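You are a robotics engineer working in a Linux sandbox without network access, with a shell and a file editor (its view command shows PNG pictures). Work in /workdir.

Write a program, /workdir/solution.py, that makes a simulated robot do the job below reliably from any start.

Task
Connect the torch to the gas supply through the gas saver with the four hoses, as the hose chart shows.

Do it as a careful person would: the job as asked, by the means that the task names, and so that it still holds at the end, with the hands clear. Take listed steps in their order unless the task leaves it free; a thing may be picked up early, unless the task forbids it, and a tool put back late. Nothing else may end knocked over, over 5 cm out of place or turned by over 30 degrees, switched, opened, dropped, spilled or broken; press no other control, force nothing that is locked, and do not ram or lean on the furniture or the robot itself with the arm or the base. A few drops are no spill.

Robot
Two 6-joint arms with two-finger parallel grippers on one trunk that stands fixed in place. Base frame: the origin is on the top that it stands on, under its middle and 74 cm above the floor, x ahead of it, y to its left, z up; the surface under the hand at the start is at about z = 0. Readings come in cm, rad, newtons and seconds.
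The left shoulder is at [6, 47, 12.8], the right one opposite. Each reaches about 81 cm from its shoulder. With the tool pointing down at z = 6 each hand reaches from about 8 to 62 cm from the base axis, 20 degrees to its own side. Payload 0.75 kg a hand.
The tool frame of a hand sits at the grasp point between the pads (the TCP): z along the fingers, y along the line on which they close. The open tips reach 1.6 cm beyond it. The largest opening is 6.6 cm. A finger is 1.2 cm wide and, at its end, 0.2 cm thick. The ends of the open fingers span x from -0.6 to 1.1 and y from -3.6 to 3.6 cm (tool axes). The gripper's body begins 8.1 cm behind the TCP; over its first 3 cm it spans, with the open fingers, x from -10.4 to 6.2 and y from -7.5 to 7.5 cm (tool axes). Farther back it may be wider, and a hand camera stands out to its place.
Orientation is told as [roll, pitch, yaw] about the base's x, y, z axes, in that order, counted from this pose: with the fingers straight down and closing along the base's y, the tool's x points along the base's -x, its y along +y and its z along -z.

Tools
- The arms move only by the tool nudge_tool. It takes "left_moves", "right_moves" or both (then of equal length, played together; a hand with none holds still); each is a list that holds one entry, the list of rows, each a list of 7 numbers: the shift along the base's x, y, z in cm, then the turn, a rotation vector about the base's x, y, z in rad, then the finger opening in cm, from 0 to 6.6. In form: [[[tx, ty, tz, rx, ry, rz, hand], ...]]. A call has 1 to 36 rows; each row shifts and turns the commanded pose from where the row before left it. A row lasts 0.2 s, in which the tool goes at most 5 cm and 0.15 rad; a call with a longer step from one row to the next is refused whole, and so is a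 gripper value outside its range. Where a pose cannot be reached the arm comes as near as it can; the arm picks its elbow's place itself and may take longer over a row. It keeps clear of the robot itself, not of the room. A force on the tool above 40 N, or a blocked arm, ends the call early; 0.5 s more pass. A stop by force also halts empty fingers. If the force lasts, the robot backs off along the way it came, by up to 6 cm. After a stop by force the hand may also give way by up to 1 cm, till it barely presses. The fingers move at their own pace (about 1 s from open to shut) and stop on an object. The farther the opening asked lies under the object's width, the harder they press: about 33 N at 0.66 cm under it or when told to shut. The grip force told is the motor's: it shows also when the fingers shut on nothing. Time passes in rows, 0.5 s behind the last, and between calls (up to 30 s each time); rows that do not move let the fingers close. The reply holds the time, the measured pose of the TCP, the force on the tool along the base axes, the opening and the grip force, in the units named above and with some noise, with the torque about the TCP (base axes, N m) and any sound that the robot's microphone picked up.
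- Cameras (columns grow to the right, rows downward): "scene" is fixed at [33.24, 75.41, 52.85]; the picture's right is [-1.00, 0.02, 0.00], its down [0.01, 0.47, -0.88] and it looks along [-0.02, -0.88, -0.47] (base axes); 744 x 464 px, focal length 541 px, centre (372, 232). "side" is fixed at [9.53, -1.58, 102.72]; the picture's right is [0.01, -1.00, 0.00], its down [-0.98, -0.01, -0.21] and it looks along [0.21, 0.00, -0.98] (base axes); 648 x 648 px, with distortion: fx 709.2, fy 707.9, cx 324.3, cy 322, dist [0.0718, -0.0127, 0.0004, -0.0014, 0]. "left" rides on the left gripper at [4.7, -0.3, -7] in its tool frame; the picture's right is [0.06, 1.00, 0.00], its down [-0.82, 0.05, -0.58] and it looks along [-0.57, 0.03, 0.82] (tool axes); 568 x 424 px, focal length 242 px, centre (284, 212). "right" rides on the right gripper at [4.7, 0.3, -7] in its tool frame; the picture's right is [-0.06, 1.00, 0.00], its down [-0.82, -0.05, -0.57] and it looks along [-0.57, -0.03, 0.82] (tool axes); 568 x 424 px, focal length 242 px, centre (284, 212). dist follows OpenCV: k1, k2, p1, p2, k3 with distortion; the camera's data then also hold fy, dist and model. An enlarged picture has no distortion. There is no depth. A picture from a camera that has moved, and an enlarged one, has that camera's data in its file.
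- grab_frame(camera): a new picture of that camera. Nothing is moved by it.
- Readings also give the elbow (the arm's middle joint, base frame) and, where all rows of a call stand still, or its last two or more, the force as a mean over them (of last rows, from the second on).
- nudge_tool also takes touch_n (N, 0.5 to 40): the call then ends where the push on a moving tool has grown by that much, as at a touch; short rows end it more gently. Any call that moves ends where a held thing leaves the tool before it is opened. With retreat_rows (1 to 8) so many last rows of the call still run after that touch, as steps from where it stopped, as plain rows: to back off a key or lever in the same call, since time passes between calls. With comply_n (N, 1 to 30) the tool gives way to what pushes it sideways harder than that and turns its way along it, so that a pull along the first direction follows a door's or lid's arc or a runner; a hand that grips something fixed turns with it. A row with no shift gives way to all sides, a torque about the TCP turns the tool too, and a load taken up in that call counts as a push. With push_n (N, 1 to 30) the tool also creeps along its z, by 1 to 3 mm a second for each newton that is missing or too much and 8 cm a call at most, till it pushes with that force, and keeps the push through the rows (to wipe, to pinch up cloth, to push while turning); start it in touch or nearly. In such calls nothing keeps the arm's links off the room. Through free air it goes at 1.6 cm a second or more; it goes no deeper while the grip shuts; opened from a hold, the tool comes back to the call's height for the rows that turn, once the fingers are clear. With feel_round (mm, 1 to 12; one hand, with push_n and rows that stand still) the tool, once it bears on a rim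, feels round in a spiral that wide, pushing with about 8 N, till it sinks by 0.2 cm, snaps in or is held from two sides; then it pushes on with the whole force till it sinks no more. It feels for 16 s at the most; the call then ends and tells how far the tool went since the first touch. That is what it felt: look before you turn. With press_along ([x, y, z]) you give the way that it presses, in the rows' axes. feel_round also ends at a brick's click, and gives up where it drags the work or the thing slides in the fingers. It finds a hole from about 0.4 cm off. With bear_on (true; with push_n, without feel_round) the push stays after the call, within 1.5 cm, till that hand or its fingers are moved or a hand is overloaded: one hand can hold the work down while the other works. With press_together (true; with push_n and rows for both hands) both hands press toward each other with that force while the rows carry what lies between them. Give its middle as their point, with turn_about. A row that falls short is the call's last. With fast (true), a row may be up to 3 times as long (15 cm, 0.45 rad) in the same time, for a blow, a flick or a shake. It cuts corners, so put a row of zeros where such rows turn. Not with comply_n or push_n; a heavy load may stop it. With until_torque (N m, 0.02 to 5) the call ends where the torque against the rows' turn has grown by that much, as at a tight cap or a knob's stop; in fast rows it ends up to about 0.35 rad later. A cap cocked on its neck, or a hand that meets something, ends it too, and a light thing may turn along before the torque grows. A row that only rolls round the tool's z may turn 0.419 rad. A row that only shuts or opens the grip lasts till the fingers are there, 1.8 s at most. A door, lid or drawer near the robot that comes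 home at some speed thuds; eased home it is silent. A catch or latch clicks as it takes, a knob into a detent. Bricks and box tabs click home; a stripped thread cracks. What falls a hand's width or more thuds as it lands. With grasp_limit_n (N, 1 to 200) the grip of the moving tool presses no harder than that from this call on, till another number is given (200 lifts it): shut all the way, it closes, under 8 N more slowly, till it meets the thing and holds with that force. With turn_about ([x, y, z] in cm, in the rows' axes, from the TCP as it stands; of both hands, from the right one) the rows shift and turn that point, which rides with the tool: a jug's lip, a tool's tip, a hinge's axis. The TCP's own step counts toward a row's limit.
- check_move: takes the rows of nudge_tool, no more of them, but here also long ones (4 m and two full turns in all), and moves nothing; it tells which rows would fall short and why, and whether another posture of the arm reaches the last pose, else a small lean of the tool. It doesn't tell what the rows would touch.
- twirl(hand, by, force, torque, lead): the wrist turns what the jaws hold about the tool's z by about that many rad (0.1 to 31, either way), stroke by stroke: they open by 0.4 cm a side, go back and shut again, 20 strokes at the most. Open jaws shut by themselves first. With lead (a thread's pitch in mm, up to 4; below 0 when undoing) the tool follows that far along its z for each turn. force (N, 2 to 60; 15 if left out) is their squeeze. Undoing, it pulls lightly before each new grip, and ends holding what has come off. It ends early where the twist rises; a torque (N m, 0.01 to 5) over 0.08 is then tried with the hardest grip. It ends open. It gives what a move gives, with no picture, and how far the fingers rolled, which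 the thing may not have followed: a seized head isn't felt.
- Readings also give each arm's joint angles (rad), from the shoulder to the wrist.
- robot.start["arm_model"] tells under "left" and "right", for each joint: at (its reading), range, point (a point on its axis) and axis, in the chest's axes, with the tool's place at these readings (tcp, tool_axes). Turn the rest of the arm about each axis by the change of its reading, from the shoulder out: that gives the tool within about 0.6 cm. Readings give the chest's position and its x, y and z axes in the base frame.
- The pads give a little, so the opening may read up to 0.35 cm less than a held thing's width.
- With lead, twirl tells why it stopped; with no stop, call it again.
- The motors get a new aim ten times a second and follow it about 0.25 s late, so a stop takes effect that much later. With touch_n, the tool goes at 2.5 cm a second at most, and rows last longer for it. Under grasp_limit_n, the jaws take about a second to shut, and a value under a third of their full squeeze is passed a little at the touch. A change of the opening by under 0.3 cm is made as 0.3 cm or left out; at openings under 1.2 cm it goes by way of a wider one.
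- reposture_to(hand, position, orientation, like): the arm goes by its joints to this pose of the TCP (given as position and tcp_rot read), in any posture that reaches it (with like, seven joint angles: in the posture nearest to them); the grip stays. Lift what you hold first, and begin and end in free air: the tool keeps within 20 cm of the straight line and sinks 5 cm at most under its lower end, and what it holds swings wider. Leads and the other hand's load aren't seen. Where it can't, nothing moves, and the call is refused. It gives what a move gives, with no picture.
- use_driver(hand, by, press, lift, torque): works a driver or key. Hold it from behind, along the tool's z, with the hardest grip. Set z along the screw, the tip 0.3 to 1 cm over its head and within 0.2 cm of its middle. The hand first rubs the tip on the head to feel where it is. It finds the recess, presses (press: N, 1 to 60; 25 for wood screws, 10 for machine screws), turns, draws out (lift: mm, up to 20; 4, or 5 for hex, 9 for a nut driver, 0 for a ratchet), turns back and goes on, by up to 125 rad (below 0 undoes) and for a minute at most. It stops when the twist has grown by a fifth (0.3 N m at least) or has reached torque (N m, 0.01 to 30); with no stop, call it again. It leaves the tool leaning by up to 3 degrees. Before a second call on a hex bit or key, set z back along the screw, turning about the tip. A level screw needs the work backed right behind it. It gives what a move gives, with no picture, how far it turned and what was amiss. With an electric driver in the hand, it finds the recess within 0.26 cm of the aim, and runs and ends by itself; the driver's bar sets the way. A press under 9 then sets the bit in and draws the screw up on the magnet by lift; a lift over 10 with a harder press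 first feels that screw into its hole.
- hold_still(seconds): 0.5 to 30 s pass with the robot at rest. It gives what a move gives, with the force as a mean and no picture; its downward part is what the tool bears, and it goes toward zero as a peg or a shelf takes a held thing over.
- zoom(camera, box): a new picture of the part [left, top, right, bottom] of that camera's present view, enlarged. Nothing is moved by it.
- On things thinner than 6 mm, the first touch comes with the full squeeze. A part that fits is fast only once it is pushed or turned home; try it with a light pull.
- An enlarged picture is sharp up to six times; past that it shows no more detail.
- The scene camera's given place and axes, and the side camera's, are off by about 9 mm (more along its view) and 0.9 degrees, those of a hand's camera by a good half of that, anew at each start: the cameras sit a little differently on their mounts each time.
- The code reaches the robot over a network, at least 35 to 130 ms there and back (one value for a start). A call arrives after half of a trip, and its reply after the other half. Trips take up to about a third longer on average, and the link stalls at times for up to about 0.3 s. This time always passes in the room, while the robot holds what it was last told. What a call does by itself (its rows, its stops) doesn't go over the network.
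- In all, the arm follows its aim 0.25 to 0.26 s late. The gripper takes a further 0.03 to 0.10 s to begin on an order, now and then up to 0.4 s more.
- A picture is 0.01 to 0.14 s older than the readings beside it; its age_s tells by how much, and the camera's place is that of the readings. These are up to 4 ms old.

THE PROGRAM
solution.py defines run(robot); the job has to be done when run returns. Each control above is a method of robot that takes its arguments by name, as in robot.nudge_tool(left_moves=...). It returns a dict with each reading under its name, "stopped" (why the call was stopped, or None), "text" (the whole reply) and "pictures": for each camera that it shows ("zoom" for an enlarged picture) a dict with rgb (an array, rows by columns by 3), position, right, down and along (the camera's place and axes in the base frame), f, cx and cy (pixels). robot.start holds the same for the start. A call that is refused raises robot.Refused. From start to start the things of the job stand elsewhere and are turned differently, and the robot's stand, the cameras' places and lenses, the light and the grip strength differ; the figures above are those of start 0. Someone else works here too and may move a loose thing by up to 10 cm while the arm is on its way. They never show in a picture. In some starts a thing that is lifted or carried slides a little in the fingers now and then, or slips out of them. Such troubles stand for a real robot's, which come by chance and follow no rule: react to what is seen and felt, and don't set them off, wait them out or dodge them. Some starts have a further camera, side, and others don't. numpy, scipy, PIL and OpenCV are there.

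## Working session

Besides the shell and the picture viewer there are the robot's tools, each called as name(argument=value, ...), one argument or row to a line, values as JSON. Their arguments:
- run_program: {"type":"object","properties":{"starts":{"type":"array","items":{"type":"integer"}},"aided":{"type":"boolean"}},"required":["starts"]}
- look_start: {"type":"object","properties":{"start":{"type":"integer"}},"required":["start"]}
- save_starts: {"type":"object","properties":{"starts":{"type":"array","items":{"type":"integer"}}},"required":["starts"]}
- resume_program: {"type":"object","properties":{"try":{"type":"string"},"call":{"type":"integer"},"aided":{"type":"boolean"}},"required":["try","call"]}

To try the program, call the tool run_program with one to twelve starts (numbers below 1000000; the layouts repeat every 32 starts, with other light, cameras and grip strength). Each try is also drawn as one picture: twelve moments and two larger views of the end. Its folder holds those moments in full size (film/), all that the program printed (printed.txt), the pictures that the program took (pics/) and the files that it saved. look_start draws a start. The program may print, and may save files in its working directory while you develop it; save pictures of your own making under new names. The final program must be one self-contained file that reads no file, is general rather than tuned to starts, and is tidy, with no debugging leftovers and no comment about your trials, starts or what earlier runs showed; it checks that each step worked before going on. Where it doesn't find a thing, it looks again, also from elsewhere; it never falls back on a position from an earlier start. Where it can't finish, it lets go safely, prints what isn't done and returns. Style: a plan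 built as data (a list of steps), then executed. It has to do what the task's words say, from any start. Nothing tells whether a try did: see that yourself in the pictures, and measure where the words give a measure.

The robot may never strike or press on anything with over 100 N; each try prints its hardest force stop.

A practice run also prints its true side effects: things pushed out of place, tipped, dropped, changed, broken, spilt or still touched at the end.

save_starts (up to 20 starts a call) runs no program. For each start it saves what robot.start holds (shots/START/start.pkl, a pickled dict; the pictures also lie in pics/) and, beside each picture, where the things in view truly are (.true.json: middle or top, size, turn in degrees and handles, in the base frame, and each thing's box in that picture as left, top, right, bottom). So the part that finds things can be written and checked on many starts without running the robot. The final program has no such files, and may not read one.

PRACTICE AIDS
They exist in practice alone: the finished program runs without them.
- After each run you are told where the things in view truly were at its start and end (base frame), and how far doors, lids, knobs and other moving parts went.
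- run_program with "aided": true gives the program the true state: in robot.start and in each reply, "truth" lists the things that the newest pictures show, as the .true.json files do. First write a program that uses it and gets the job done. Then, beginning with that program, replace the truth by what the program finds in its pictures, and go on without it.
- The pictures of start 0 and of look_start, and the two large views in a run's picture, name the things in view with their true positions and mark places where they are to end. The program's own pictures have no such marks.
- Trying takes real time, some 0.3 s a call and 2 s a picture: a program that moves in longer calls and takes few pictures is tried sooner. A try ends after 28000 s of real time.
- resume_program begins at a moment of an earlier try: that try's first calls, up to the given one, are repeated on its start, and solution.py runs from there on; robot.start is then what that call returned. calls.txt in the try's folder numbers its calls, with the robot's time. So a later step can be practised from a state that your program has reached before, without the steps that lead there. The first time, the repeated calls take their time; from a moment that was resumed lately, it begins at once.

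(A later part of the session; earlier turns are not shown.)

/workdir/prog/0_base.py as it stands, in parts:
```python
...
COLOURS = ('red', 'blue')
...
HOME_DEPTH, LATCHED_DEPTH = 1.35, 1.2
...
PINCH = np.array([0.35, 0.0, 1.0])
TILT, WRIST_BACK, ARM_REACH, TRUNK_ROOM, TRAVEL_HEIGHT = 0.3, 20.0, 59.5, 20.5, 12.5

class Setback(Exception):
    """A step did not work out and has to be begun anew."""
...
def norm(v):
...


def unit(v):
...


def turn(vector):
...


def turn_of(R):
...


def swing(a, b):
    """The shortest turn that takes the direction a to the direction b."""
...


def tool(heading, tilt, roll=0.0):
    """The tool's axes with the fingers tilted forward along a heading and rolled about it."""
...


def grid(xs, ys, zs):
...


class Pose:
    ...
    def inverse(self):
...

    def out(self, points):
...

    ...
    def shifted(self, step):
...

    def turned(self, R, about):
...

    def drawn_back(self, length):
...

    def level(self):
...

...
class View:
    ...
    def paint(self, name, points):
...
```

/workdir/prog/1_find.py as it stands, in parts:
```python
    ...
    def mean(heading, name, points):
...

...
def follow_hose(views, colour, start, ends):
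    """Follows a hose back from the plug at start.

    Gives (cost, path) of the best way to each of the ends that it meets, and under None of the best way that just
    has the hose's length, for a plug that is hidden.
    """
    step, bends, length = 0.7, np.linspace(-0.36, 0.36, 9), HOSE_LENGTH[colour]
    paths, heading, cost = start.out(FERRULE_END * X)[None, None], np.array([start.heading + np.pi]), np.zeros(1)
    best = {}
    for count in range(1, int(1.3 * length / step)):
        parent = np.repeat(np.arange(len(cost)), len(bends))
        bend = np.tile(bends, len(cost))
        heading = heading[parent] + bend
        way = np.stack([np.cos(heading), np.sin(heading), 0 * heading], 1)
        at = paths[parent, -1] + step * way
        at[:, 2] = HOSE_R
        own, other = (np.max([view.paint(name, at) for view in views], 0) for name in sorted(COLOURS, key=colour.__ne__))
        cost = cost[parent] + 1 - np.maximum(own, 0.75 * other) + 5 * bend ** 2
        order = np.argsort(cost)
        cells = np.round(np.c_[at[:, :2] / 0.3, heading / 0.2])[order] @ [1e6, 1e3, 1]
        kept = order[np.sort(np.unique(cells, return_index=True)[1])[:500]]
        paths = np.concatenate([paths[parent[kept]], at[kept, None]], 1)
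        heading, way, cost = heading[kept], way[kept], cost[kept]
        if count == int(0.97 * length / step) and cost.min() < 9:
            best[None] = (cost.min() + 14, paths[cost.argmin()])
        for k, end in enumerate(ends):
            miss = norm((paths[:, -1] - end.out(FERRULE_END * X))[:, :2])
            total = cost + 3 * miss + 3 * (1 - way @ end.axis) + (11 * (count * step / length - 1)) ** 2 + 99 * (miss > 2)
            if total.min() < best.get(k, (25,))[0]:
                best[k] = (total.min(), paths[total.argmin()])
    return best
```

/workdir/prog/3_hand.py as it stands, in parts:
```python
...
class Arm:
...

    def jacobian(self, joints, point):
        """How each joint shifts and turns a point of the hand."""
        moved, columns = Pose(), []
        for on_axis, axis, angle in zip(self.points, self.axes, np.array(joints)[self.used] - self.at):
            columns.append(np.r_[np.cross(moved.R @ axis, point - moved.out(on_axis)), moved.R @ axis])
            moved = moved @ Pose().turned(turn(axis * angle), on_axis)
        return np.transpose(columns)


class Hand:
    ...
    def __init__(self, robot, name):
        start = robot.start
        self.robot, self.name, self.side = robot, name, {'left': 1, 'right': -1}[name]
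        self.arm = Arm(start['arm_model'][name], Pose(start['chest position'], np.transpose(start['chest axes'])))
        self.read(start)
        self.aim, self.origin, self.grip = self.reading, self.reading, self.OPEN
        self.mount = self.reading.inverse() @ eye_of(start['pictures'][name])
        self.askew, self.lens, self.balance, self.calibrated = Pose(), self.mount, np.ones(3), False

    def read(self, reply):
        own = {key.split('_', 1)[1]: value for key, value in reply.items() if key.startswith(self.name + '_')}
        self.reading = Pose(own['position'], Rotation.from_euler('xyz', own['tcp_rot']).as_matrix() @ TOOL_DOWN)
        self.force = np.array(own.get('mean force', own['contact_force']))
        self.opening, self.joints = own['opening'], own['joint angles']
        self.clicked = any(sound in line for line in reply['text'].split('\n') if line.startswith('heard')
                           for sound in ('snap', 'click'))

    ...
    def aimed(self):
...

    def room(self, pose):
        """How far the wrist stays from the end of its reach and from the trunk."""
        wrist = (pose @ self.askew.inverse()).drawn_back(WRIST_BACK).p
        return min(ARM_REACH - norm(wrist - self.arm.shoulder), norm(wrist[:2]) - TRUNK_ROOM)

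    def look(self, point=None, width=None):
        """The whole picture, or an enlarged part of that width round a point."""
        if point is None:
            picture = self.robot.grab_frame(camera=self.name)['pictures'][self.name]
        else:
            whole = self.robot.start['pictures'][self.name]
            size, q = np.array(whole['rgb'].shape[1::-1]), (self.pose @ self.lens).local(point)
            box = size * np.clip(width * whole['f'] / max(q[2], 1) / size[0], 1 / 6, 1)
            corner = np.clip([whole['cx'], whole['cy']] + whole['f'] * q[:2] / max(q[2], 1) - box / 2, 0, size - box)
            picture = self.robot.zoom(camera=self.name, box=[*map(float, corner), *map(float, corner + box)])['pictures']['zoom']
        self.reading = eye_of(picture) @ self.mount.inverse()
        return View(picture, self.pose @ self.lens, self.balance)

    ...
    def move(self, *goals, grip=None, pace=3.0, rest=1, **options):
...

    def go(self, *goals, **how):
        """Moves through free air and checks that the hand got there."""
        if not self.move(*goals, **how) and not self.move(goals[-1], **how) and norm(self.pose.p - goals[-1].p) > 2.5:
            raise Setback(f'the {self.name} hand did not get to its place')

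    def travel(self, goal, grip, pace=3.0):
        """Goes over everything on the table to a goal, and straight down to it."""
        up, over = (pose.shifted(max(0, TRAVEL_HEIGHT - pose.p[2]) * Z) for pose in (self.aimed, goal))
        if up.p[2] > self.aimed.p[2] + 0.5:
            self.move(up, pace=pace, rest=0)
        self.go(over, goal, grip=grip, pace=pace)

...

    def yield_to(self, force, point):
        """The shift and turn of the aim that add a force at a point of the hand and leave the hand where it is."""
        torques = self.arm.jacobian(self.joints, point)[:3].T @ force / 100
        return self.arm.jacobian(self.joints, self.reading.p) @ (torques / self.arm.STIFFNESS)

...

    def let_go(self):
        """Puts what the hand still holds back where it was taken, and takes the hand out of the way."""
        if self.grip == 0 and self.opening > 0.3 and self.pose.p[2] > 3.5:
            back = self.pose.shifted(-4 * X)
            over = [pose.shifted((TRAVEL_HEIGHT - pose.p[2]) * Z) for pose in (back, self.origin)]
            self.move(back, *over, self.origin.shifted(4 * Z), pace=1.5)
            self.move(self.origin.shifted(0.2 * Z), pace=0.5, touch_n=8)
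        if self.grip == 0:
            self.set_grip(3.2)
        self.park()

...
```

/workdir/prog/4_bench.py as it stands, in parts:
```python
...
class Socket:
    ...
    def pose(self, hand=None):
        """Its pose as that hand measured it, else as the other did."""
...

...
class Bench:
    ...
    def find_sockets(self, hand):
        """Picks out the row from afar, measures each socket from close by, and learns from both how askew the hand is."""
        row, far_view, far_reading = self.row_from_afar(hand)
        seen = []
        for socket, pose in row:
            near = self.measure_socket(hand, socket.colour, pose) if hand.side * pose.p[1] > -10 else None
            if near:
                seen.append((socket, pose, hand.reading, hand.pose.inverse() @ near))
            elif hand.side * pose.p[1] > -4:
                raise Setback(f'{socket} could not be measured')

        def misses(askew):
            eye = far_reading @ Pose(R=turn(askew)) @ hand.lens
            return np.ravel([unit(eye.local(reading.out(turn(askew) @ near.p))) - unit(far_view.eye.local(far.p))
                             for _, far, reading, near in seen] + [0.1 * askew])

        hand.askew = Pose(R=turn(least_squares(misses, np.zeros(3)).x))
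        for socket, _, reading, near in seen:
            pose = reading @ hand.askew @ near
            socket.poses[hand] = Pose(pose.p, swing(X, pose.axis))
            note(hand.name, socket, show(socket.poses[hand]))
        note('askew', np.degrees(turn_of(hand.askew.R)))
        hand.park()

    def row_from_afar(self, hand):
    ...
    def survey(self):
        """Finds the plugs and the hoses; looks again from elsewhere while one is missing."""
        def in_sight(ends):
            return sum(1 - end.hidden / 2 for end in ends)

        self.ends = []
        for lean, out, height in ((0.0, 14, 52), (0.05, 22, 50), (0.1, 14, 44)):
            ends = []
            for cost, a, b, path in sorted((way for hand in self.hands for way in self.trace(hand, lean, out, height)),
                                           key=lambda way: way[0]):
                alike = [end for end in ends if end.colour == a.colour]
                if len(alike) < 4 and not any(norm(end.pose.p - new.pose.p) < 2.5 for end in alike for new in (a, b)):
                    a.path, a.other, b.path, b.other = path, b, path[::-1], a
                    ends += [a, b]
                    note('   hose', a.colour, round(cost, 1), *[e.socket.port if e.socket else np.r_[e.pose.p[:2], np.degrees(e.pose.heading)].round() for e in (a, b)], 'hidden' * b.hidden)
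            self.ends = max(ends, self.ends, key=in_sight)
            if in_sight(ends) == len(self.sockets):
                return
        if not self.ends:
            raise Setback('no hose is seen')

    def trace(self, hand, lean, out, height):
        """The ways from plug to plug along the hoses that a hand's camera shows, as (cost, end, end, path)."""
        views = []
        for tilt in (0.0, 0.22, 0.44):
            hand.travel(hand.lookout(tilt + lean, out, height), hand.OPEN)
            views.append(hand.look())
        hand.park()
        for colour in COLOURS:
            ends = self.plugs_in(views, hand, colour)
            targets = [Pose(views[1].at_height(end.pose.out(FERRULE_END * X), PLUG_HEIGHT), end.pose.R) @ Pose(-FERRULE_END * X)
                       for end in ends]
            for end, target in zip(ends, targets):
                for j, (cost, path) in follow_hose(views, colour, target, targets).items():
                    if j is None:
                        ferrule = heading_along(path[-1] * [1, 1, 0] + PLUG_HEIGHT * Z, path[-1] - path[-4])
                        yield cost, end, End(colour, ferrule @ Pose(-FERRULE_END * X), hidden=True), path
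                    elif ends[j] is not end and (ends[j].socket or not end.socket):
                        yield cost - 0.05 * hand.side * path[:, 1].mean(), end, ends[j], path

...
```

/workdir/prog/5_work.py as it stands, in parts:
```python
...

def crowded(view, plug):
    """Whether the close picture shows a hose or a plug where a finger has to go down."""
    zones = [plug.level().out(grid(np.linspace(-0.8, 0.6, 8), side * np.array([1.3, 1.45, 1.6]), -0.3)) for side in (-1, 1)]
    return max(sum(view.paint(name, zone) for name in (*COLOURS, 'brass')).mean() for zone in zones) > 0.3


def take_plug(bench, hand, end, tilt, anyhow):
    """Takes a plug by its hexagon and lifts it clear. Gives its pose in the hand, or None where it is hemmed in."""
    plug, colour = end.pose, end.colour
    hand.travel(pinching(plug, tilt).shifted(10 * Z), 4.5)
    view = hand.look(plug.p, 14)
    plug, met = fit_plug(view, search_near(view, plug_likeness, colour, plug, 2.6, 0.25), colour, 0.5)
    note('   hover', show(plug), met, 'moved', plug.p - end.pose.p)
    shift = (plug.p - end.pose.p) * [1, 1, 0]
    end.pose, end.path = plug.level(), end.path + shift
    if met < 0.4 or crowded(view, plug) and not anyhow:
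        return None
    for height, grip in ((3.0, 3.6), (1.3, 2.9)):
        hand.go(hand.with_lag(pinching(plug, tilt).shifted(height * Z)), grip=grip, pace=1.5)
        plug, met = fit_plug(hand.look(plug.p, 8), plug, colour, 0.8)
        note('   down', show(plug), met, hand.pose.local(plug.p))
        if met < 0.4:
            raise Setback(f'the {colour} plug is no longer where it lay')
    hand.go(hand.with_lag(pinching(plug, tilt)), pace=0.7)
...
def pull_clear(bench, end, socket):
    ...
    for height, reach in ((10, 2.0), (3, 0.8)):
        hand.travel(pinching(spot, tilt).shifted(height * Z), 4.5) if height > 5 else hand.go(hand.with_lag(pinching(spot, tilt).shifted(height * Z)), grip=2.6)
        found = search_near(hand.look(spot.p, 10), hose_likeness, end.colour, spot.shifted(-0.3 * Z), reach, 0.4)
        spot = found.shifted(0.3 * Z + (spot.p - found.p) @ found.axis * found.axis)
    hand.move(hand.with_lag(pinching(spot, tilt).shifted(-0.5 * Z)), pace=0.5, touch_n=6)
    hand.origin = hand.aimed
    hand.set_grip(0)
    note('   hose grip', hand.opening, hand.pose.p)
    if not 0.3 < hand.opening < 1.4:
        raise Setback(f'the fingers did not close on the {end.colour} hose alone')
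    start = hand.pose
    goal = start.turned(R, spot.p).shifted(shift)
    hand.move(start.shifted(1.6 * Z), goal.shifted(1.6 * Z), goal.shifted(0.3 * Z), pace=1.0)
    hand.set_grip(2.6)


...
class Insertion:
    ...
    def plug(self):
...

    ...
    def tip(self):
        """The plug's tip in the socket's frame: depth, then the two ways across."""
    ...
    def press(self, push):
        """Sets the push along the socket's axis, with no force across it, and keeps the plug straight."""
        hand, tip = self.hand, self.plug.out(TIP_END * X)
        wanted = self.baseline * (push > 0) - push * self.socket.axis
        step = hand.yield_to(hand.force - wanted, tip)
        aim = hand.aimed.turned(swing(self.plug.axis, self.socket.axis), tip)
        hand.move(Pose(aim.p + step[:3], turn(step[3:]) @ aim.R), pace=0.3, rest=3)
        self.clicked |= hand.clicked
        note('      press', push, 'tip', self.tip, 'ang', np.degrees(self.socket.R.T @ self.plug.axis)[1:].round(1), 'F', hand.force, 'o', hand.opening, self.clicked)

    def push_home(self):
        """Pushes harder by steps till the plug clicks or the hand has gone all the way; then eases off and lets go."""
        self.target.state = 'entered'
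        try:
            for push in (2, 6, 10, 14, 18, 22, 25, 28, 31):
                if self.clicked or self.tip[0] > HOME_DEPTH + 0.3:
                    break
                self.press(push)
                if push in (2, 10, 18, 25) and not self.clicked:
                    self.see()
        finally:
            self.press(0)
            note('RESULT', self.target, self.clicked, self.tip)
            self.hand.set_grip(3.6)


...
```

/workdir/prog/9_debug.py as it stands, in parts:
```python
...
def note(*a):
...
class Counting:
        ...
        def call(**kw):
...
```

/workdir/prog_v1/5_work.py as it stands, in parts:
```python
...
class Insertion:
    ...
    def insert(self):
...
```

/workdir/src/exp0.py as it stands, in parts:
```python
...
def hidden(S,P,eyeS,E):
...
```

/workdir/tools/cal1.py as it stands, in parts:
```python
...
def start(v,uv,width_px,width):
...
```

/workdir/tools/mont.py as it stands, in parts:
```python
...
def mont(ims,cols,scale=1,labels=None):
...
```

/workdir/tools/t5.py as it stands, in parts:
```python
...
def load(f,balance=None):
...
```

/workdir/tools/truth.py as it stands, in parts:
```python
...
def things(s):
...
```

View /workdir/v/a.jpg

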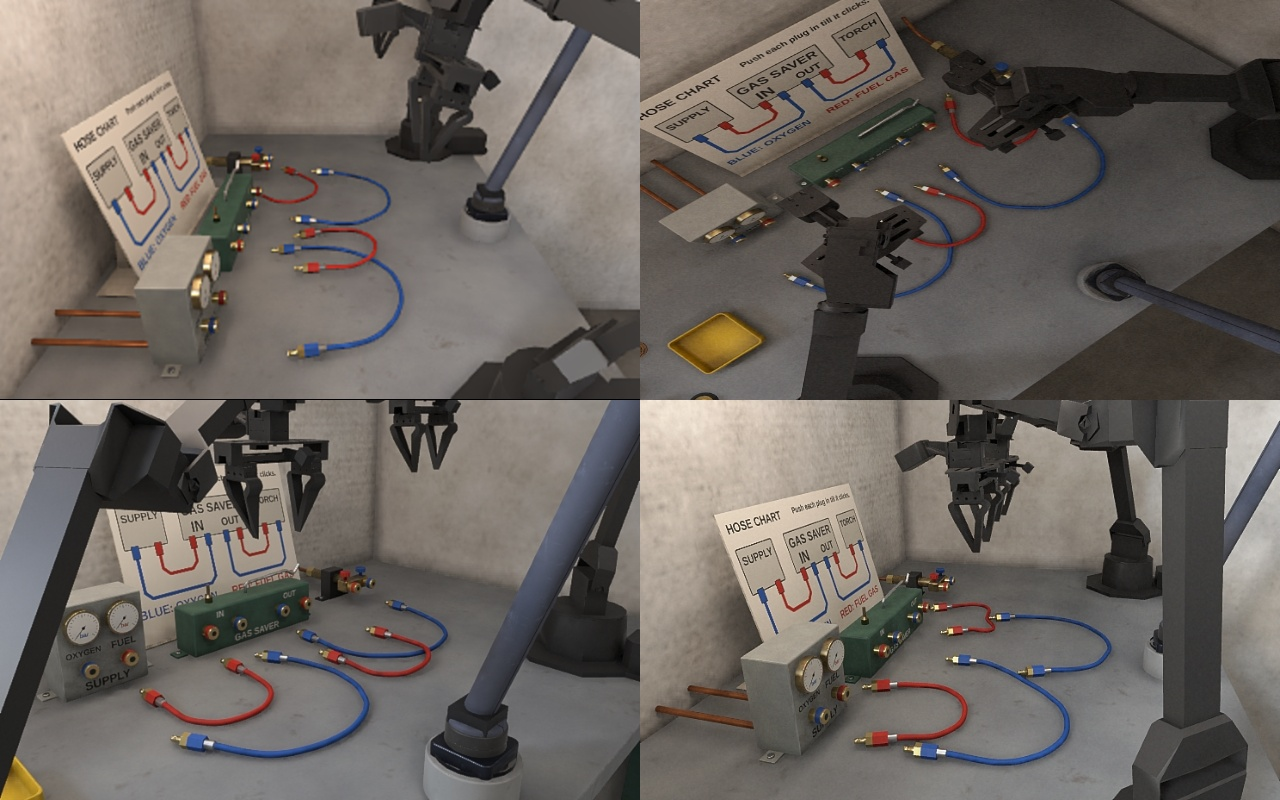

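```bash
cd /workdir; python - <<'E'
import sys
sys.path.insert(0,'tools')
from truth import things
for s in range(32):
    T=things(s); c=[t['centre'] for t in T if 'chart' in t['name']]; tr=[t['centre'] for t in T if 'tray' in t['name']]
    print(s,c[0][:2] if c else None,tr[0][:2] if tr else '',end=' | ')
E
echo; N(){ awk -F'[][]' -v a=$2 -v b=$3 '$2>=a && $2<=b' runs/$1/notes.txt | grep -vE "      up|   socket " | cut -c1-${4:-175}; }; N 019_start2 338 364; echo; N 019_start3 250 280; N 019_start3 346 346;  N 019_start3 478 517
```

```text
0 [61.2, -5.8]  | 1 [65.8, 3.2]  | 2 [55.2, -2.1]  | 3 [65.8, -0.3]  | 4 [62.5, 4.3] [28.0, 54.0] | 5 [65.6, -0.5]  | 6 [60.1, 1.5] [28.0, 54.0] | 7 [65.8, -0.1]  | 8 [61.2, -7.5]  | 9 [66.5, -14.4] [33.0, 39.0] | 10 [65.1, 7.5] [33.0, 54.0] | 11 [62.1, -2.3] [28.0, 49.0] | 12 [62.1, -3.5]  | 13 [64.7, -5.3]  | 14 [66.6, 1.0]  | 15 [66.5, 1.2] [33.0, 49.0] | 16 [67.2, 2.8] [33.0, 54.0] | 17 None [28.0, 39.0] | 18 [65.3, -2.4]  | 19 [62.6, -5.6]  | 20 [61.3, -6.6]  | 21 [65.9, 6.6]  | 22 [68.1, 8.0] [33.0, 54.0] | 23 [61.4, -2.9] [28.0, 49.0] | 24 [66.8, 4.3]  | 25 [67.0, -5.8]  | 26 [60.7, 7.4]  | 27 [59.9, 1.2]  | 28 [61.5, 4.3]  | 29 [61.3, 6.0]  | 30 [66.2, -12.4] [33.0, 39.0] | 31 [66.7, -4.2]  | 
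[340]    see tip [-0.18 -0.08  0.33] ang [0. 0.] met 0.8 held [ 0.27 -0.01  0.9 ] tilt 0.3 o 1.86 F [-2.5  4.6 -0.1]
[342]    see tip [-0.28 -0.04  0.02] ang [0.1 0.2] met 0.82 held [ 0.27 -0.01  0.9 ] tilt 0.3 o 1.86 F [-3.1  5.  -0.1]
[343]       * 478.2 ['the left tool went since the first touch: [0.79, 0.06, -0.17]', 'stopped in row 3 (left hand): it sank and bears again, or is held from two sides; the co
[344]    see tip [ 0.67 -0.    0.04] ang [0.  2.9] met 0.79 held [ 0.28 -0.01  0.87] tilt 0.27 o 1.86 F [-7.22  5.42  0.02]
[345]       press 2 tip [0.55 0.01 0.06] ang [0.2 0.4] F [-0.14  2.91 -0.55] o 1.86 False
[346]    see tip [0.64 0.   0.  ] ang [0.1 0.3] met 0.77 held [ 0.28 -0.01  0.88] tilt 0.23 o 1.86 F [-0.14  2.91 -0.55]
[347]       press 6 tip [ 0.73 -0.03  0.03] ang [-0.3 -0.2] F [-6.2   2.7  -3.18] o 1.86 False
[348]       press 10 tip [ 0.87 -0.05  0.02] ang [-0.5  0.4] F [-11.09   1.72  -1.49] o 1.86 False
[349]    see tip [0.83 0.   0.03] ang [-0.6  0. ] met 0.73 held [ 0.29 -0.01  0.88] tilt 0.23 o 1.86 F [-11.09   1.72  -1.49]
[350]       press 14 tip [ 0.94 -0.01  0.03] ang [-0.   0.3] F [-17.87   7.95   0.33] o 1.86 False
[351]       press 18 tip [ 0.99 -0.03  0.03] ang [0.  0.3] F [-22.7    8.3   -1.79] o 1.86 False
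[352]    see tip [ 0.99 -0.    0.03] ang [0.  0.3] met 0.69 held [ 0.29 -0.    0.88] tilt 0.23 o 1.86 F [-22.7    8.3   -1.79]
[353]       * 493.1 ['heard: snap', 'stopped in row 10 (left hand): the arm was blocked; the commanded pose is now the measured one']
[353]       press 22 tip [1.36 0.13 0.06] ang [0.1 0.3] F [-25.59   5.96   1.32] o 1.86 True
[354]       * 499.3 ['heard: pop']
[354]       press 0 tip [-5.31 -3.15 -0.7 ] ang [-3.6 -4.5] F [-0.53  0.99  0.42] o 1.86 True
[354] RESULT the blue socket of the gas saver IN True [-5.31 -3.15 -0.7 ]
[358]    inspect the blue socket of the gas saver IN 0.2 [ 0.26 -0.06  0.47]
[361]    inspect the blue socket of the gas saver IN 0.19 [ 0.27 -0.07  0.45]
[364]    inspect the blue socket of the gas saver IN 0.18 [-0.69 -0.11  1.7 ]
[364] SETBACK plug a hose into the blue socket of the gas saver IN the blue socket of the gas saver IN holds no plug

[250]       press 10 tip [ 0.92 -0.03  0.03] ang [0.1 0.1] F [-10.69  -2.07   0.3 ] o 1.86 False
[251]    see tip [ 0.9  -0.   -0.01] ang [ 0.2 -0.3] met 0.63 held [ 0.32 -0.02  0.93] tilt 0.29 o 1.86 F [-10.69  -2.07   0.3 ]
[252]       press 14 tip [ 0.97 -0.05 -0.01] ang [-0.1 -0. ] F [-17.01  -1.15  -1.06] o 1.86 False
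[253]       press 18 tip [ 1.02 -0.05 -0.01] ang [0.1 0.1] F [-20.45  -2.96  -0.68] o 1.86 False
[254]    see tip [ 1.02 -0.    0.  ] ang [0.1 0.1] met 0.65 held [ 0.32 -0.02  0.92] tilt 0.3 o 1.86 F [-20.45  -2.96  -0.68]
[255]       * 345.3 ['heard: snap']
[255]       press 22 tip [ 1.44 -0.06  0.1 ] ang [0.4 0.5] F [-20.91  -0.56  -4.13] o 1.86 True
[256]       press 0 tip [ 1.44 -0.03  0.09] ang [-0.   0.3] F [4.69 2.91 2.32] o 1.86 True
[256] RESULT the red socket of the torch True [ 1.44 -0.03  0.09]
[260]    inspect the red socket of the torch 0.8 [ 0.39  0.07 -0.03]
[260]    DEPTH 1.42 [ 0.02 -0.01 -0.  ] [-0.05 -0.01  0.07]
[276]    hose blue 1.9 [37. -4. 18.] [29. 26. 30.] 
[276]    hose red 3.0 [ 48. -20. -45.] torch 
[276]    hose red 4.0 [ 40.  10. -15.] supply 
[276]    hose blue 15.2 gas saver OUT [18. 18. 80.] hidden
[346]    hose blue 2.3 [38. -4. -6.] supply 
[346]    hose red 3.0 [ 48. -20. -45.] torch 
[346]    hose red 4.3 [ 40.  10. -15.] supply 
[346]    hose blue 15.5 gas saver OUT [34. 24. 59.] hidden
[478]    hose blue 1.9 [ 38.  -5. -11.] supply 
[478]    hose red 3.5 [ 47. -21. -45.] torch 
[478]    hose red 5.7 gas saver IN supply 
[478]    hose blue 15.2 gas saver OUT [33. 26. 62.] hidden
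[478] >>> the red socket of the gas saver OUT None None None
[478]    tug right 2 [ 44.66 -18.36   0.75] [  0.    0.  -21.8] 0.3 [-3.9   2.25  0.  ] 0.36
[483]       * 671.8 ["stopped in row 9 (right hand): the force on the tool changed by as much as was asked; the commanded pose now lies on the row's line, as far along as the 
[484]    hose grip 0.55 [ 44.88 -18.19   1.84]
[486] SETBACK plug a hose into the red socket of the gas saver OUT its plug had to be drawn clear first
[502]    hose blue 2.0 [ 36. -20.   0.] gas saver OUT 
[502]    hose blue 2.3 [ 38.  -4. -12.] supply 
[502]    hose red 2.5 [ 44. -15.   0.] torch 
[502]    hose red 5.1 gas saver IN supply 
[502] >>> the blue socket of the gas saver IN left 0.3 -0.2
[504]    hover [37.28 -3.7   1.29] [ 1.5  7.6 -9.7] 0.73 moved [-0.34  0.62  0.42]
[506]    down [37.36 -3.82  1.29] [  0.7   7.7 -10.3] 0.64 [ 0.74 -0.38  2.69]
[508]    down [37.37 -3.85  1.28] [  0.9   7.7 -10.3] 0.62 [ 0.76 -0.06  2.43]
[511]    at [0.19 0.03 0.86] [-0.6  0.4  1.4]
[517] SETBACK plug a hose into the blue socket of the gas saver IN the blue plug does not sit in the fingers as it should
```

```bash
cd /workdir; cat > tools/at.py <<'E'
"""at.py RUN.START call[,call...] [cols scale]: pictures taken at or last before these calls"""
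import cv2,glob,sys,json
sys.path.insert(0,'/workdir/tools')
from mont import mont
r,s=sys.argv[1].split('.'); d=f'/workdir/runs/{int(r):03d}_start{s}'
calls=[l.split() for l in open(d+'/calls.txt')]
fs=[f for f in glob.glob(d+'/pics/*.png') if '/000_' not in f]; fs.sort(key=lambda f:int(f.split('/')[-1].split('_')[0]))
pc=[int(c[0]) for c in calls if c[3] in('zoom','grab_frame')]
assert len(pc)==len(fs),(len(pc),len(fs))
sel=[]
for k in sys.argv[2].split(','):
    if '-' in k: a,b=map(int,k.split('-')); sel+=[i for i,c in enumerate(pc) if a<=c<=b]
    else: sel.append(max(i for i,c in enumerate(pc) if c<=int(k)))
cols=int(sys.argv[3]) if len(sys.argv)>3 else 3; sc=float(sys.argv[4]) if len(sys.argv)>4 else 0.7
cv2.imwrite('/workdir/v/a.jpg',mont([cv2.resize(cv2.imread(fs[i]),(568,424)) for i in sel],cols,sc,[str(pc[i]) for i in sel]))
print([(pc[i],fs[i].split('/')[-1]) for i in sel])
E
python tools/at.py 19.3 273,504-517; python - <<'E'
import pickle,numpy as np,glob
for d in sorted(glob.glob('/workdir/runs/019_*')):
    L=pickle.load(open(d+'/log.pkl','rb'))
    D=[(round(float(np.linalg.norm(r[2]-r[4][r[1]+'_position'])),1),r[0],r[1][0]) for r in L]
    D.sort(reverse=True); print(d[-8:],D[:9])
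L=pickle.load(open('/workdir/runs/019_start2/log.pkl','rb'))
for r in L:
    if 349<r[0]<355: print(r[0],np.round(r[2]-r[4]['left_position'],1),r[4]['left_position'],r[4].get('left_mean force'),r[4]['left_contact_force'],r[4]['stopped'])
E
```

```text
[(273, '311_right.png'), (504, '554_zoom.png'), (506, '556_zoom.png'), (508, '558_zoom.png'), (514, '565_zoom.png'), (517, '568_zoom.png')]
_start12 [(6.7, 403, 'l'), (6.7, 189, 'r'), (6.4, 456, 'l'), (5.8, 187, 'r'), (5.4, 401, 'l'), (4.9, 455, 'l'), (4.3, 400, 'l'), (4.1, 186, 'r'), (3.9, 562, 'r')]
_start16 [(4.9, 34, 'r'), (4.9, 24, 'r'), (4.9, 14, 'r'), (4.4, 35, 'r'), (4.4, 25, 'r'), (4.2, 15, 'r'), (3.6, 36, 'r'), (3.6, 26, 'r'), (3.5, 37, 'r')]
_start17 [(8.4, 117, 'r'), (7.3, 340, 'r'), (7.3, 115, 'r'), (5.6, 338, 'r'), (5.2, 114, 'r'), (5.1, 227, 'l'), (4.7, 391, 'r'), (4.7, 337, 'r'), (4.1, 285, 'l')]
_start18 [(6.7, 129, 'l'), (6.5, 183, 'l'), (6.2, 542, 'r'), (6.0, 127, 'l'), (5.2, 182, 'l'), (5.0, 485, 'r'), (4.6, 541, 'r'), (4.5, 126, 'l'), (4.2, 484, 'r')]
9_start2 [(8.2, 353, 'l'), (7.8, 611, 'l'), (6.9, 351, 'l'), (6.6, 609, 'l'), (6.1, 290, 'l'), (5.9, 411, 'r'), (5.3, 288, 'l'), (5.1, 130, 'r'), (4.9, 350, 'l')]
_start24 [(5.2, 14, 'r'), (5.0, 34, 'r'), (5.0, 24, 'r'), (4.5, 35, 'r'), (4.5, 16, 'r'), (4.5, 15, 'r'), (4.4, 25, 'r'), (4.3, 36, 'r'), (4.3, 17, 'r')]
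9_start3 [(6.8, 429, 'l'), (5.8, 427, 'l'), (5.7, 576, 'l'), (5.7, 199, 'r'), (4.9, 575, 'l'), (4.6, 426, 'l'), (4.4, 676, 'r'), (4.4, 198, 'r'), (3.6, 675, 'r')]
9_start5 [(7.8, 183, 'r'), (7.1, 347, 'l'), (7.0, 126, 'l'), (6.4, 181, 'r'), (6.2, 124, 'l'), (5.7, 346, 'l'), (5.1, 180, 'r'), (4.9, 404, 'r'), (4.7, 123, 'l')]
350 [4.4 2.3 0.4] [36.4, 3.62, 5.29] [-17.87, 7.95, 0.33] [-18.7, 7.8, 1.0] None
351 [5.9 3.4 0.5] [36.45, 3.59, 5.29] [-22.7, 8.3, -1.79] [-23.0, 8.3, -2.2] None
353 [6.9 4.5 0.1] [36.84, 3.7, 5.34] [-25.59, 5.96, 1.32] [-1.8, 4.9, -3.3] stopped in row 10 (left hand): the arm was blocked; the commanded pose is now the measured one
354 [-0.1 -0.  -0.5] [30.34, 0.5, 4.74] [-0.53, 0.99, 0.42] [-0.8, 0.9, 0.7] None
```

View /workdir/v/a.jpg

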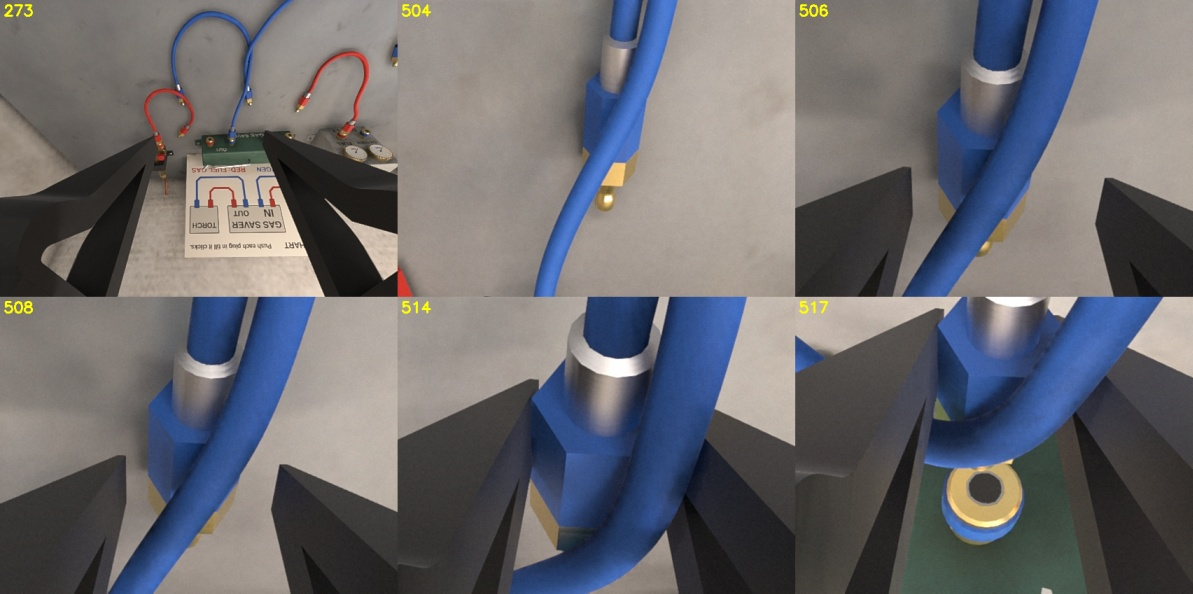

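```bash
cd /workdir; grep -h -B1 "press.*True" runs/01[789]_*/notes.txt | grep -A1 "heard: snap" | grep press | awk '{print $3}' | sort -n | uniq -c; python - <<'E'
import pickle,numpy as np
L=pickle.load(open('/workdir/runs/018_start3/log.pkl','rb'))
for r in L:
    if 676<r[0]<685: print(r[0],np.round(r[2]-r[4]['right_position'],1),r[4]['right_position'],r[4].get('right_mean force'),r[4]['right_contact_force'],r[4]['stopped'])
E
cat > solution.py <<'E'
import numpy as np
def run(robot):
    def show(tag,r): print(tag,r['left_position'],r.get('left_mean force'),r['left_contact_force'],r['left_opening'],[l[:70] for l in r['text'].split('\n') if not l.startswith(('left','right','chest','time'))])
    tot=np.array([5.9,3.4,.5])
    for k in range(10):
        d=np.array([.45,.33,0]); tot+=d
        r=robot.nudge_tool(left_moves=[[[*(d/2),0,0,0,0]]*2+[[0]*7]*2]); show(round(np.linalg.norm(tot),1),r)
        if r['stopped']: break
    r=robot.hold_still(seconds=0.5); show('still',r)
    for p in (10,20,28,28):
        r=robot.nudge_tool(left_moves=[[[0]*7]*10],push_n=p,press_along=[1,0,0]); show(('push',p),r)
    r=robot.hold_still(seconds=0.5); show('still',r)
E
```

```text
      2 14
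     19 18
     47 22
      4 25
677 [ 1.7 -4.9 -0.6] [44.73, -32.12, 5.7] None [-10.7, 13.6, 1.3] None
679 [ 1.7 -5.2 -0.7] [44.74, -32.23, 5.7] None [-11.4, 14.6, 1.3] None
680 [ 1.6 -5.5 -0.7] [44.77, -32.28, 5.68] None [-11.3, 16.5, 0.9] None
681 [ 1.7 -5.6 -0.7] [44.69, -32.36, 5.71] None [-10.3, 17.3, 1.8] None
682 [ 2.3 -6.6 -0.7] [44.21, -31.59, 5.65] None [1.8, 4.2, 0.6] stopped in row 6 (right hand): the arm was blocked; the commanded pose is now the measured one
683 [ 1.9 -6.7 -0.5] [44.53, -31.52, 5.43] None [-1.2, 2.5, 0.5] stopped in row 6 (right hand): the arm was blocked; the commanded pose is now the measured one
684 [-0.2  0.6  0.3] [39.73, -32.09, 5.13] None [3.7, 2.4, -1.6] None
```

resume_program(
  try="runs/019_start2",
  call=352,
)

```text
start 2: the program ran to its end; ended at 504 s after 9 calls; force stops 2, the hardest at 40 N; side effects: blue hose b is still touched; picture: runs/020_start2/film.png
truly, at the start (base frame, cm): blue hose middle [22.6, 16.0, 0.5]; blue hose plug middle [36.0, 28.5, 0.9], turned -94.0 degrees; blue hose plug middle [34.2, 2.0, 0.9], turned -93.0 degrees; red hose middle [20.1, 15.6, 1.1]; red hose plug middle [26.9, 24.7, 0.9], turned -73.0 degrees; red hose plug middle [30.5, 14.2, 0.9], turned -57.0 degrees; blue hose middle [17.3, -22.3, 0.7]; blue hose plug middle [28.0, -7.5, 0.9], turned -78.0 degrees; blue hose plug middle [31.3, -32.8, 0.9], turned -80.0 degrees; red hose middle [20.2, -12.2, 0.5]; red hose plug middle [28.6, -4.2, 0.9], turned -84.0 degrees; red hose plug middle [30.3, -17.9, 0.9], turned -81.0 degrees; hose chart middle [55.2, -2.1, 14.8], turned -92.0 degrees
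truly, at the end (base frame, cm): blue hose middle [24.2, 15.7, 1.4]; blue hose plug middle [36.0, 28.5, 0.9], turned -94.0 degrees; blue hose plug middle [37.3, 2.9, 4.5], turned -88.0 degrees; red hose middle [28.0, 16.4, 3.9]; red hose plug middle [37.3, 23.5, 4.5], turned -90.0 degrees; red hose plug middle [37.2, 9.0, 4.5], turned -91.0 degrees; blue hose middle [23.8, -22.6, 1.9]; blue hose plug middle [35.6, -8.4, 0.9], turned -74.0 degrees; blue hose plug middle [37.3, -32.5, 4.5], turned -90.0 degrees; red hose middle [25.0, -16.1, 1.8]; red hose plug middle [37.3, -13.0, 4.5], turned -90.0 degrees; red hose plug middle [30.8, -22.5, 0.9], turned -88.0 degrees; hose chart middle [55.2, -2.1, 14.8], turned -92.0 degrees
7.4 [36.85, 3.63, 5.32] [-22.05, 4.87, -0.8] [-22.4, 4.2, -0.4] 1.86 ['heard: snap']
7.9 [36.85, 3.62, 5.32] [-24.3, 6.51, 0.69] [-24.1, 7.1, -0.2] 1.86 []
8.5 [36.85, 3.71, 5.32] [-25.22, 7.31, 1.32] [-1.7, 4.8, -4.2] 1.86 ['stops so far: 1', 'stopped in row 4 (left hand): the arm was blocked; the commanded pose ']
still [36.85, 3.71, 5.32] [-1.83, 3.63, -3.38] [-1.6, 4.9, -3.5] 1.86 ['stops so far: 1']
('push', 10) [36.85, 3.63, 5.35] [-11.36, 13.11, 2.69] [-11.6, 13.0, 4.9] 1.86 ['stops so far: 1']
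('push', 20) [36.85, 3.53, 5.33] [-21.71, 23.66, 8.56] [-21.5, 21.9, 9.8] 1.86 ['stops so far: 1']
('push', 28) [36.86, 3.57, 5.3] [-23.72, 25.53, 9.98] [0.7, -1.6, 6.4] 1.86 ['stops so far: 2, the hardest at 40 N', 'stopped in row 3 (left hand): the force on the tool passed its limit a']
('push', 28) [36.89, 3.52, 5.33] [-12.78, 14.75, 4.73] [1.1, -1.2, 7.1] 1.86 ['stops so far: 3, the hardest at 40 N', 'stopped in row 7 (left hand): the force on the tool passed its limit a']
still [36.89, 3.52, 5.32] [0.53, -0.99, 5.73] [0.7, -1.6, 5.6] 1.83 ['stops so far: 3, the hardest at 40 N']
```

```bash
cd /workdir; cat > tools/ed.py <<'E'
def sub(p,a,b):
    p='/workdir/prog/'+p; s=open(p).read(); assert a in s,(p,a); open(p,'w').write(s.replace(a,b))
def between(p,a,b,new):
    p='/workdir/prog/'+p; s=open(p).read(); i=s.index(a); j=s.index(b,i) if b else len(s); open(p,'w').write(s[:i]+new+s[j:])
E
python - <<'E'
import sys; sys.path.insert(0,'tools')
from ed import *
sub('1_find.py','''    Gives (cost, path) of the best way to each of the ends that it meets, and under None of the best way that just
    has the hose's length, for a plug that is hidden.
''','''    Gives (cost, path, number of the end) of the best way to each of the ends that it meets. For a plug that is
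    hidden, it adds ways that just have the hose's length, with None for the end.
''')
sub('1_find.py','''    best = {}
''','''    best, open_ended = {}, []
''')
sub('1_find.py','''        if count == int(0.97 * length / step) and cost.min() < 9:
            best[None] = (cost.min() + 14, paths[cost.argmin()])
''','''        if count == int(0.97 * length / step):
            for k in np.flatnonzero(cost < 9):
                if all(norm(paths[k, -1] - path[-1]) > 5 for _, path, _ in open_ended):
                    open_ended.append((cost[k] + 14, paths[k], None))
''')
sub('1_find.py','''                best[k] = (total.min(), paths[total.argmin()])
    return best''','''                best[k] = (total.min(), paths[total.argmin()], k)
    return [*best.values(), *open_ended]''')
sub('4_bench.py',"for j, (cost, path) in follow_hose(views, colour, target, targets).items():","for cost, path, j in follow_hose(views, colour, target, targets):")
sub('4_bench.py','''                if len(alike) < 4 and not any(norm(end.pose.p - new.pose.p) < 2.5 for end in alike for new in (a, b)):
''','''                taken = any(norm(end.pose.p - new.pose.p) < 2.5 for end in alike for new in (a, b))
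                shared = max(((norm(path[:, None] - end.path).min(1) < 1.5).mean() for end in alike), default=0)
                if len(alike) < 4 and not taken and shared < (0.45 if b.hidden else 0.8):
''')
sub('4_bench.py','''        note('askew', np.degrees(turn_of(hand.askew.R)))
''','''        note('askew', np.degrees(turn_of(hand.askew.R)))
        hand.wall = max(hand.wall, hand.side * row[0][0].pose(hand).p[1] + WALL_BEYOND_ROW)
''')
sub('0_base.py','''TILT, WRIST_BACK, ARM_REACH, TRUNK_ROOM, TRAVEL_HEIGHT = 0.3, 20.0, 59.5, 20.5, 12.5''','''TILT, TRAVEL_HEIGHT = 0.3, 12.5
WRIST_BACK, ARM_LINK, ARM_REACH, TRUNK_ROOM, WALL_BEYOND_ROW, SHOULDER_GIVE = 20.0, 30.2, 59.5, 20.5, 22.5, 0.14''')
sub('3_hand.py','''        self.aim, self.origin, self.grip = self.reading, self.reading, self.OPEN
''','''        self.aim, self.origin, self.grip = self.reading, self.reading, self.OPEN
        self.wall = self.side * self.arm.shoulder[1] + 3
''')
sub('3_hand.py','''        self.force = np.array(own.get('mean force', own['contact_force']))
''','''        self.stopped = bool(reply.get('stopped'))
        self.force = np.array(own['contact_force'] if self.stopped else own.get('mean force', own['contact_force']))
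''')
between('3_hand.py','    def room(self, pose):','    def look(','''    def room(self, pose):
        """How far the wrist stays from the end of its reach and from the trunk, and the elbow from the wall."""
        wrist = (pose @ self.askew.inverse()).drawn_back(WRIST_BACK).p
        elbow = self.arm.elbow(wrist + max(0, TRAVEL_HEIGHT - pose.p[2]) * Z)
        return min(ARM_REACH - norm(wrist - self.arm.shoulder), norm(wrist[:2]) - TRUNK_ROOM,
                   3 * (self.wall - self.side * elbow[1]))

''')
sub('3_hand.py','''    def jacobian(self, joints, point):''','''    def elbow(self, wrist):
        half = (wrist - self.shoulder) / 2
        upward = unit(np.cross(half, np.cross(Z, half)))
        return self.shoulder + half + np.sqrt(max(ARM_LINK ** 2 - half @ half, 0)) * upward

    def jacobian(self, joints, point):''')
between('3_hand.py','    def go(self','    def travel(','''    def go(self, *goals, **how):
        """Moves through free air and checks that the hand got there."""
        if self.move(*goals, **how) or not self.stopped and self.move(goals[-1], **how):
            return
        if self.stopped or norm(self.pose.p - goals[-1].p) > 2.5:
            raise Setback(f'the {self.name} hand did not get to its place')

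''')
between('3_hand.py','    def yield_to(self','    def let_go(','''    def adding(self, force, point, aim):
        """The aim that adds a force at a point of the hand and leaves the hand where it is."""
        torques = self.arm.jacobian(self.joints, point)[:3].T @ force / 100
        step = self.arm.jacobian(self.joints, self.reading.p) @ (torques / self.arm.STIFFNESS)
        aim, pivot = Pose(aim.p + step[:3], turn(step[3:]) @ aim.R), self.arm.points[0]
        ahead, now = (unit((pose.p - pivot) * [1, 1, 0]) for pose in (aim, self.reading))
        give = np.cross(now, ahead)[2]
        return aim.turned(turn(Z * (np.clip(give, -SHOULDER_GIVE, SHOULDER_GIVE) - give)), pivot)

    def lookout(self, tilt, out=14.0, height=52.0, ahead=17.0):
        R = tool(0, tilt)
        return Pose(np.array([ahead, out * self.side, height]) + WRIST_BACK * R[:, 2], R)

    def park(self):
        rest = self.lookout(0.1, out=30.0, height=50.0, ahead=27.0)
        if norm(self.pose.p - rest.p) > 3 or self.grip < self.OPEN:
            self.travel(rest, self.OPEN)

''')
sub('5_work.py','''        step = hand.yield_to(hand.force - wanted, tip)
        aim = hand.aimed.turned(swing(self.plug.axis, self.socket.axis), tip)
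        hand.move(Pose(aim.p + step[:3], turn(step[3:]) @ aim.R), pace=0.3, rest=3)
''','''        straight = hand.aimed.turned(swing(self.plug.axis, self.socket.axis), tip)
        hand.move(hand.adding(hand.force - wanted, tip, straight), pace=0.3, rest=3)
''')
sub('5_work.py','''            for push in (2, 6, 10, 14, 18, 22, 25, 28, 31):
                if self.clicked or self.tip[0] > HOME_DEPTH + 0.3:
                    break
''','''            for push in (2, 6, 10, 14, 18, 21, 24, 27, 30, 34, 38):
                pushing = (self.baseline - self.hand.force) @ self.socket.axis
                if self.clicked or self.tip[0] > HOME_DEPTH + 0.3 or pushing > 28 or norm(self.hand.force) > 33:
                    break
''')
sub('5_work.py',"if push in (2, 10, 18, 25) and","if push in (2, 10, 18, 24) and")
between('5_work.py','def crowded(','def take_plug','''def crowded(view, plug):
    """Whether the close picture shows something where a finger has to go down, or a hose that lies over the plug."""
    beside = [plug.level().out(grid(np.linspace(-0.8, 0.6, 8), side * np.array([1.3, 1.45, 1.6]), -0.3)) for side in (-1, 1)]
    upon = [plug.level().out(points) for points in (grid([1.35, 1.55, 1.75], [-0.4, 0, 0.4], 0.87), grid([2.5, 2.8, 3.1], 0, 0.3))]
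    return (max(sum(view.paint(name, zone) for name in (*COLOURS, 'brass')).mean() for zone in beside) > 0.3
            or max(sum(view.paint(name, zone) for name in COLOURS).mean() for zone in upon) > 0.3)


''')
sub('5_work.py',"    if met < 0.4 or crowded(view, plug) and not anyhow:","    if met < 0.4 or (met < 0.8 or crowded(view, plug)) and not anyhow:")
sub('5_work.py',"0.3 < hand.opening < 1.4:","0.3 < hand.opening < 0.95:")
sub('5_work.py',"    hand.move(start.shifted(1.6 * Z), goal.shifted(1.6 * Z), goal.shifted(0.3 * Z), pace=1.0)\n","""    hand.move(start.shifted(1.6 * Z), pace=1.0)
    hand.move(goal.shifted(1.6 * Z), pace=0.5, touch_n=15)
    note('   tugged', hand.pose.p - start.p, hand.force)
    hand.move(hand.aimed.shifted(-1.3 * Z), pace=1.0)
""")
E
./build.sh; grep -h hover runs/019_*/notes.txt | awk '{print $(NF-4), $(NF-5)}' | tr ' ' '\n' | grep -E '^[01]\.[0-9]+$' | sort -n | head -12 | tr '\n' ' '
```

```text
1279 solution.py
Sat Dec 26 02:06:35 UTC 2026
0.73 0.88 0.88 0.93 0.93 0.94 0.94 0.94 0.95 0.95 0.95 0.95 
```

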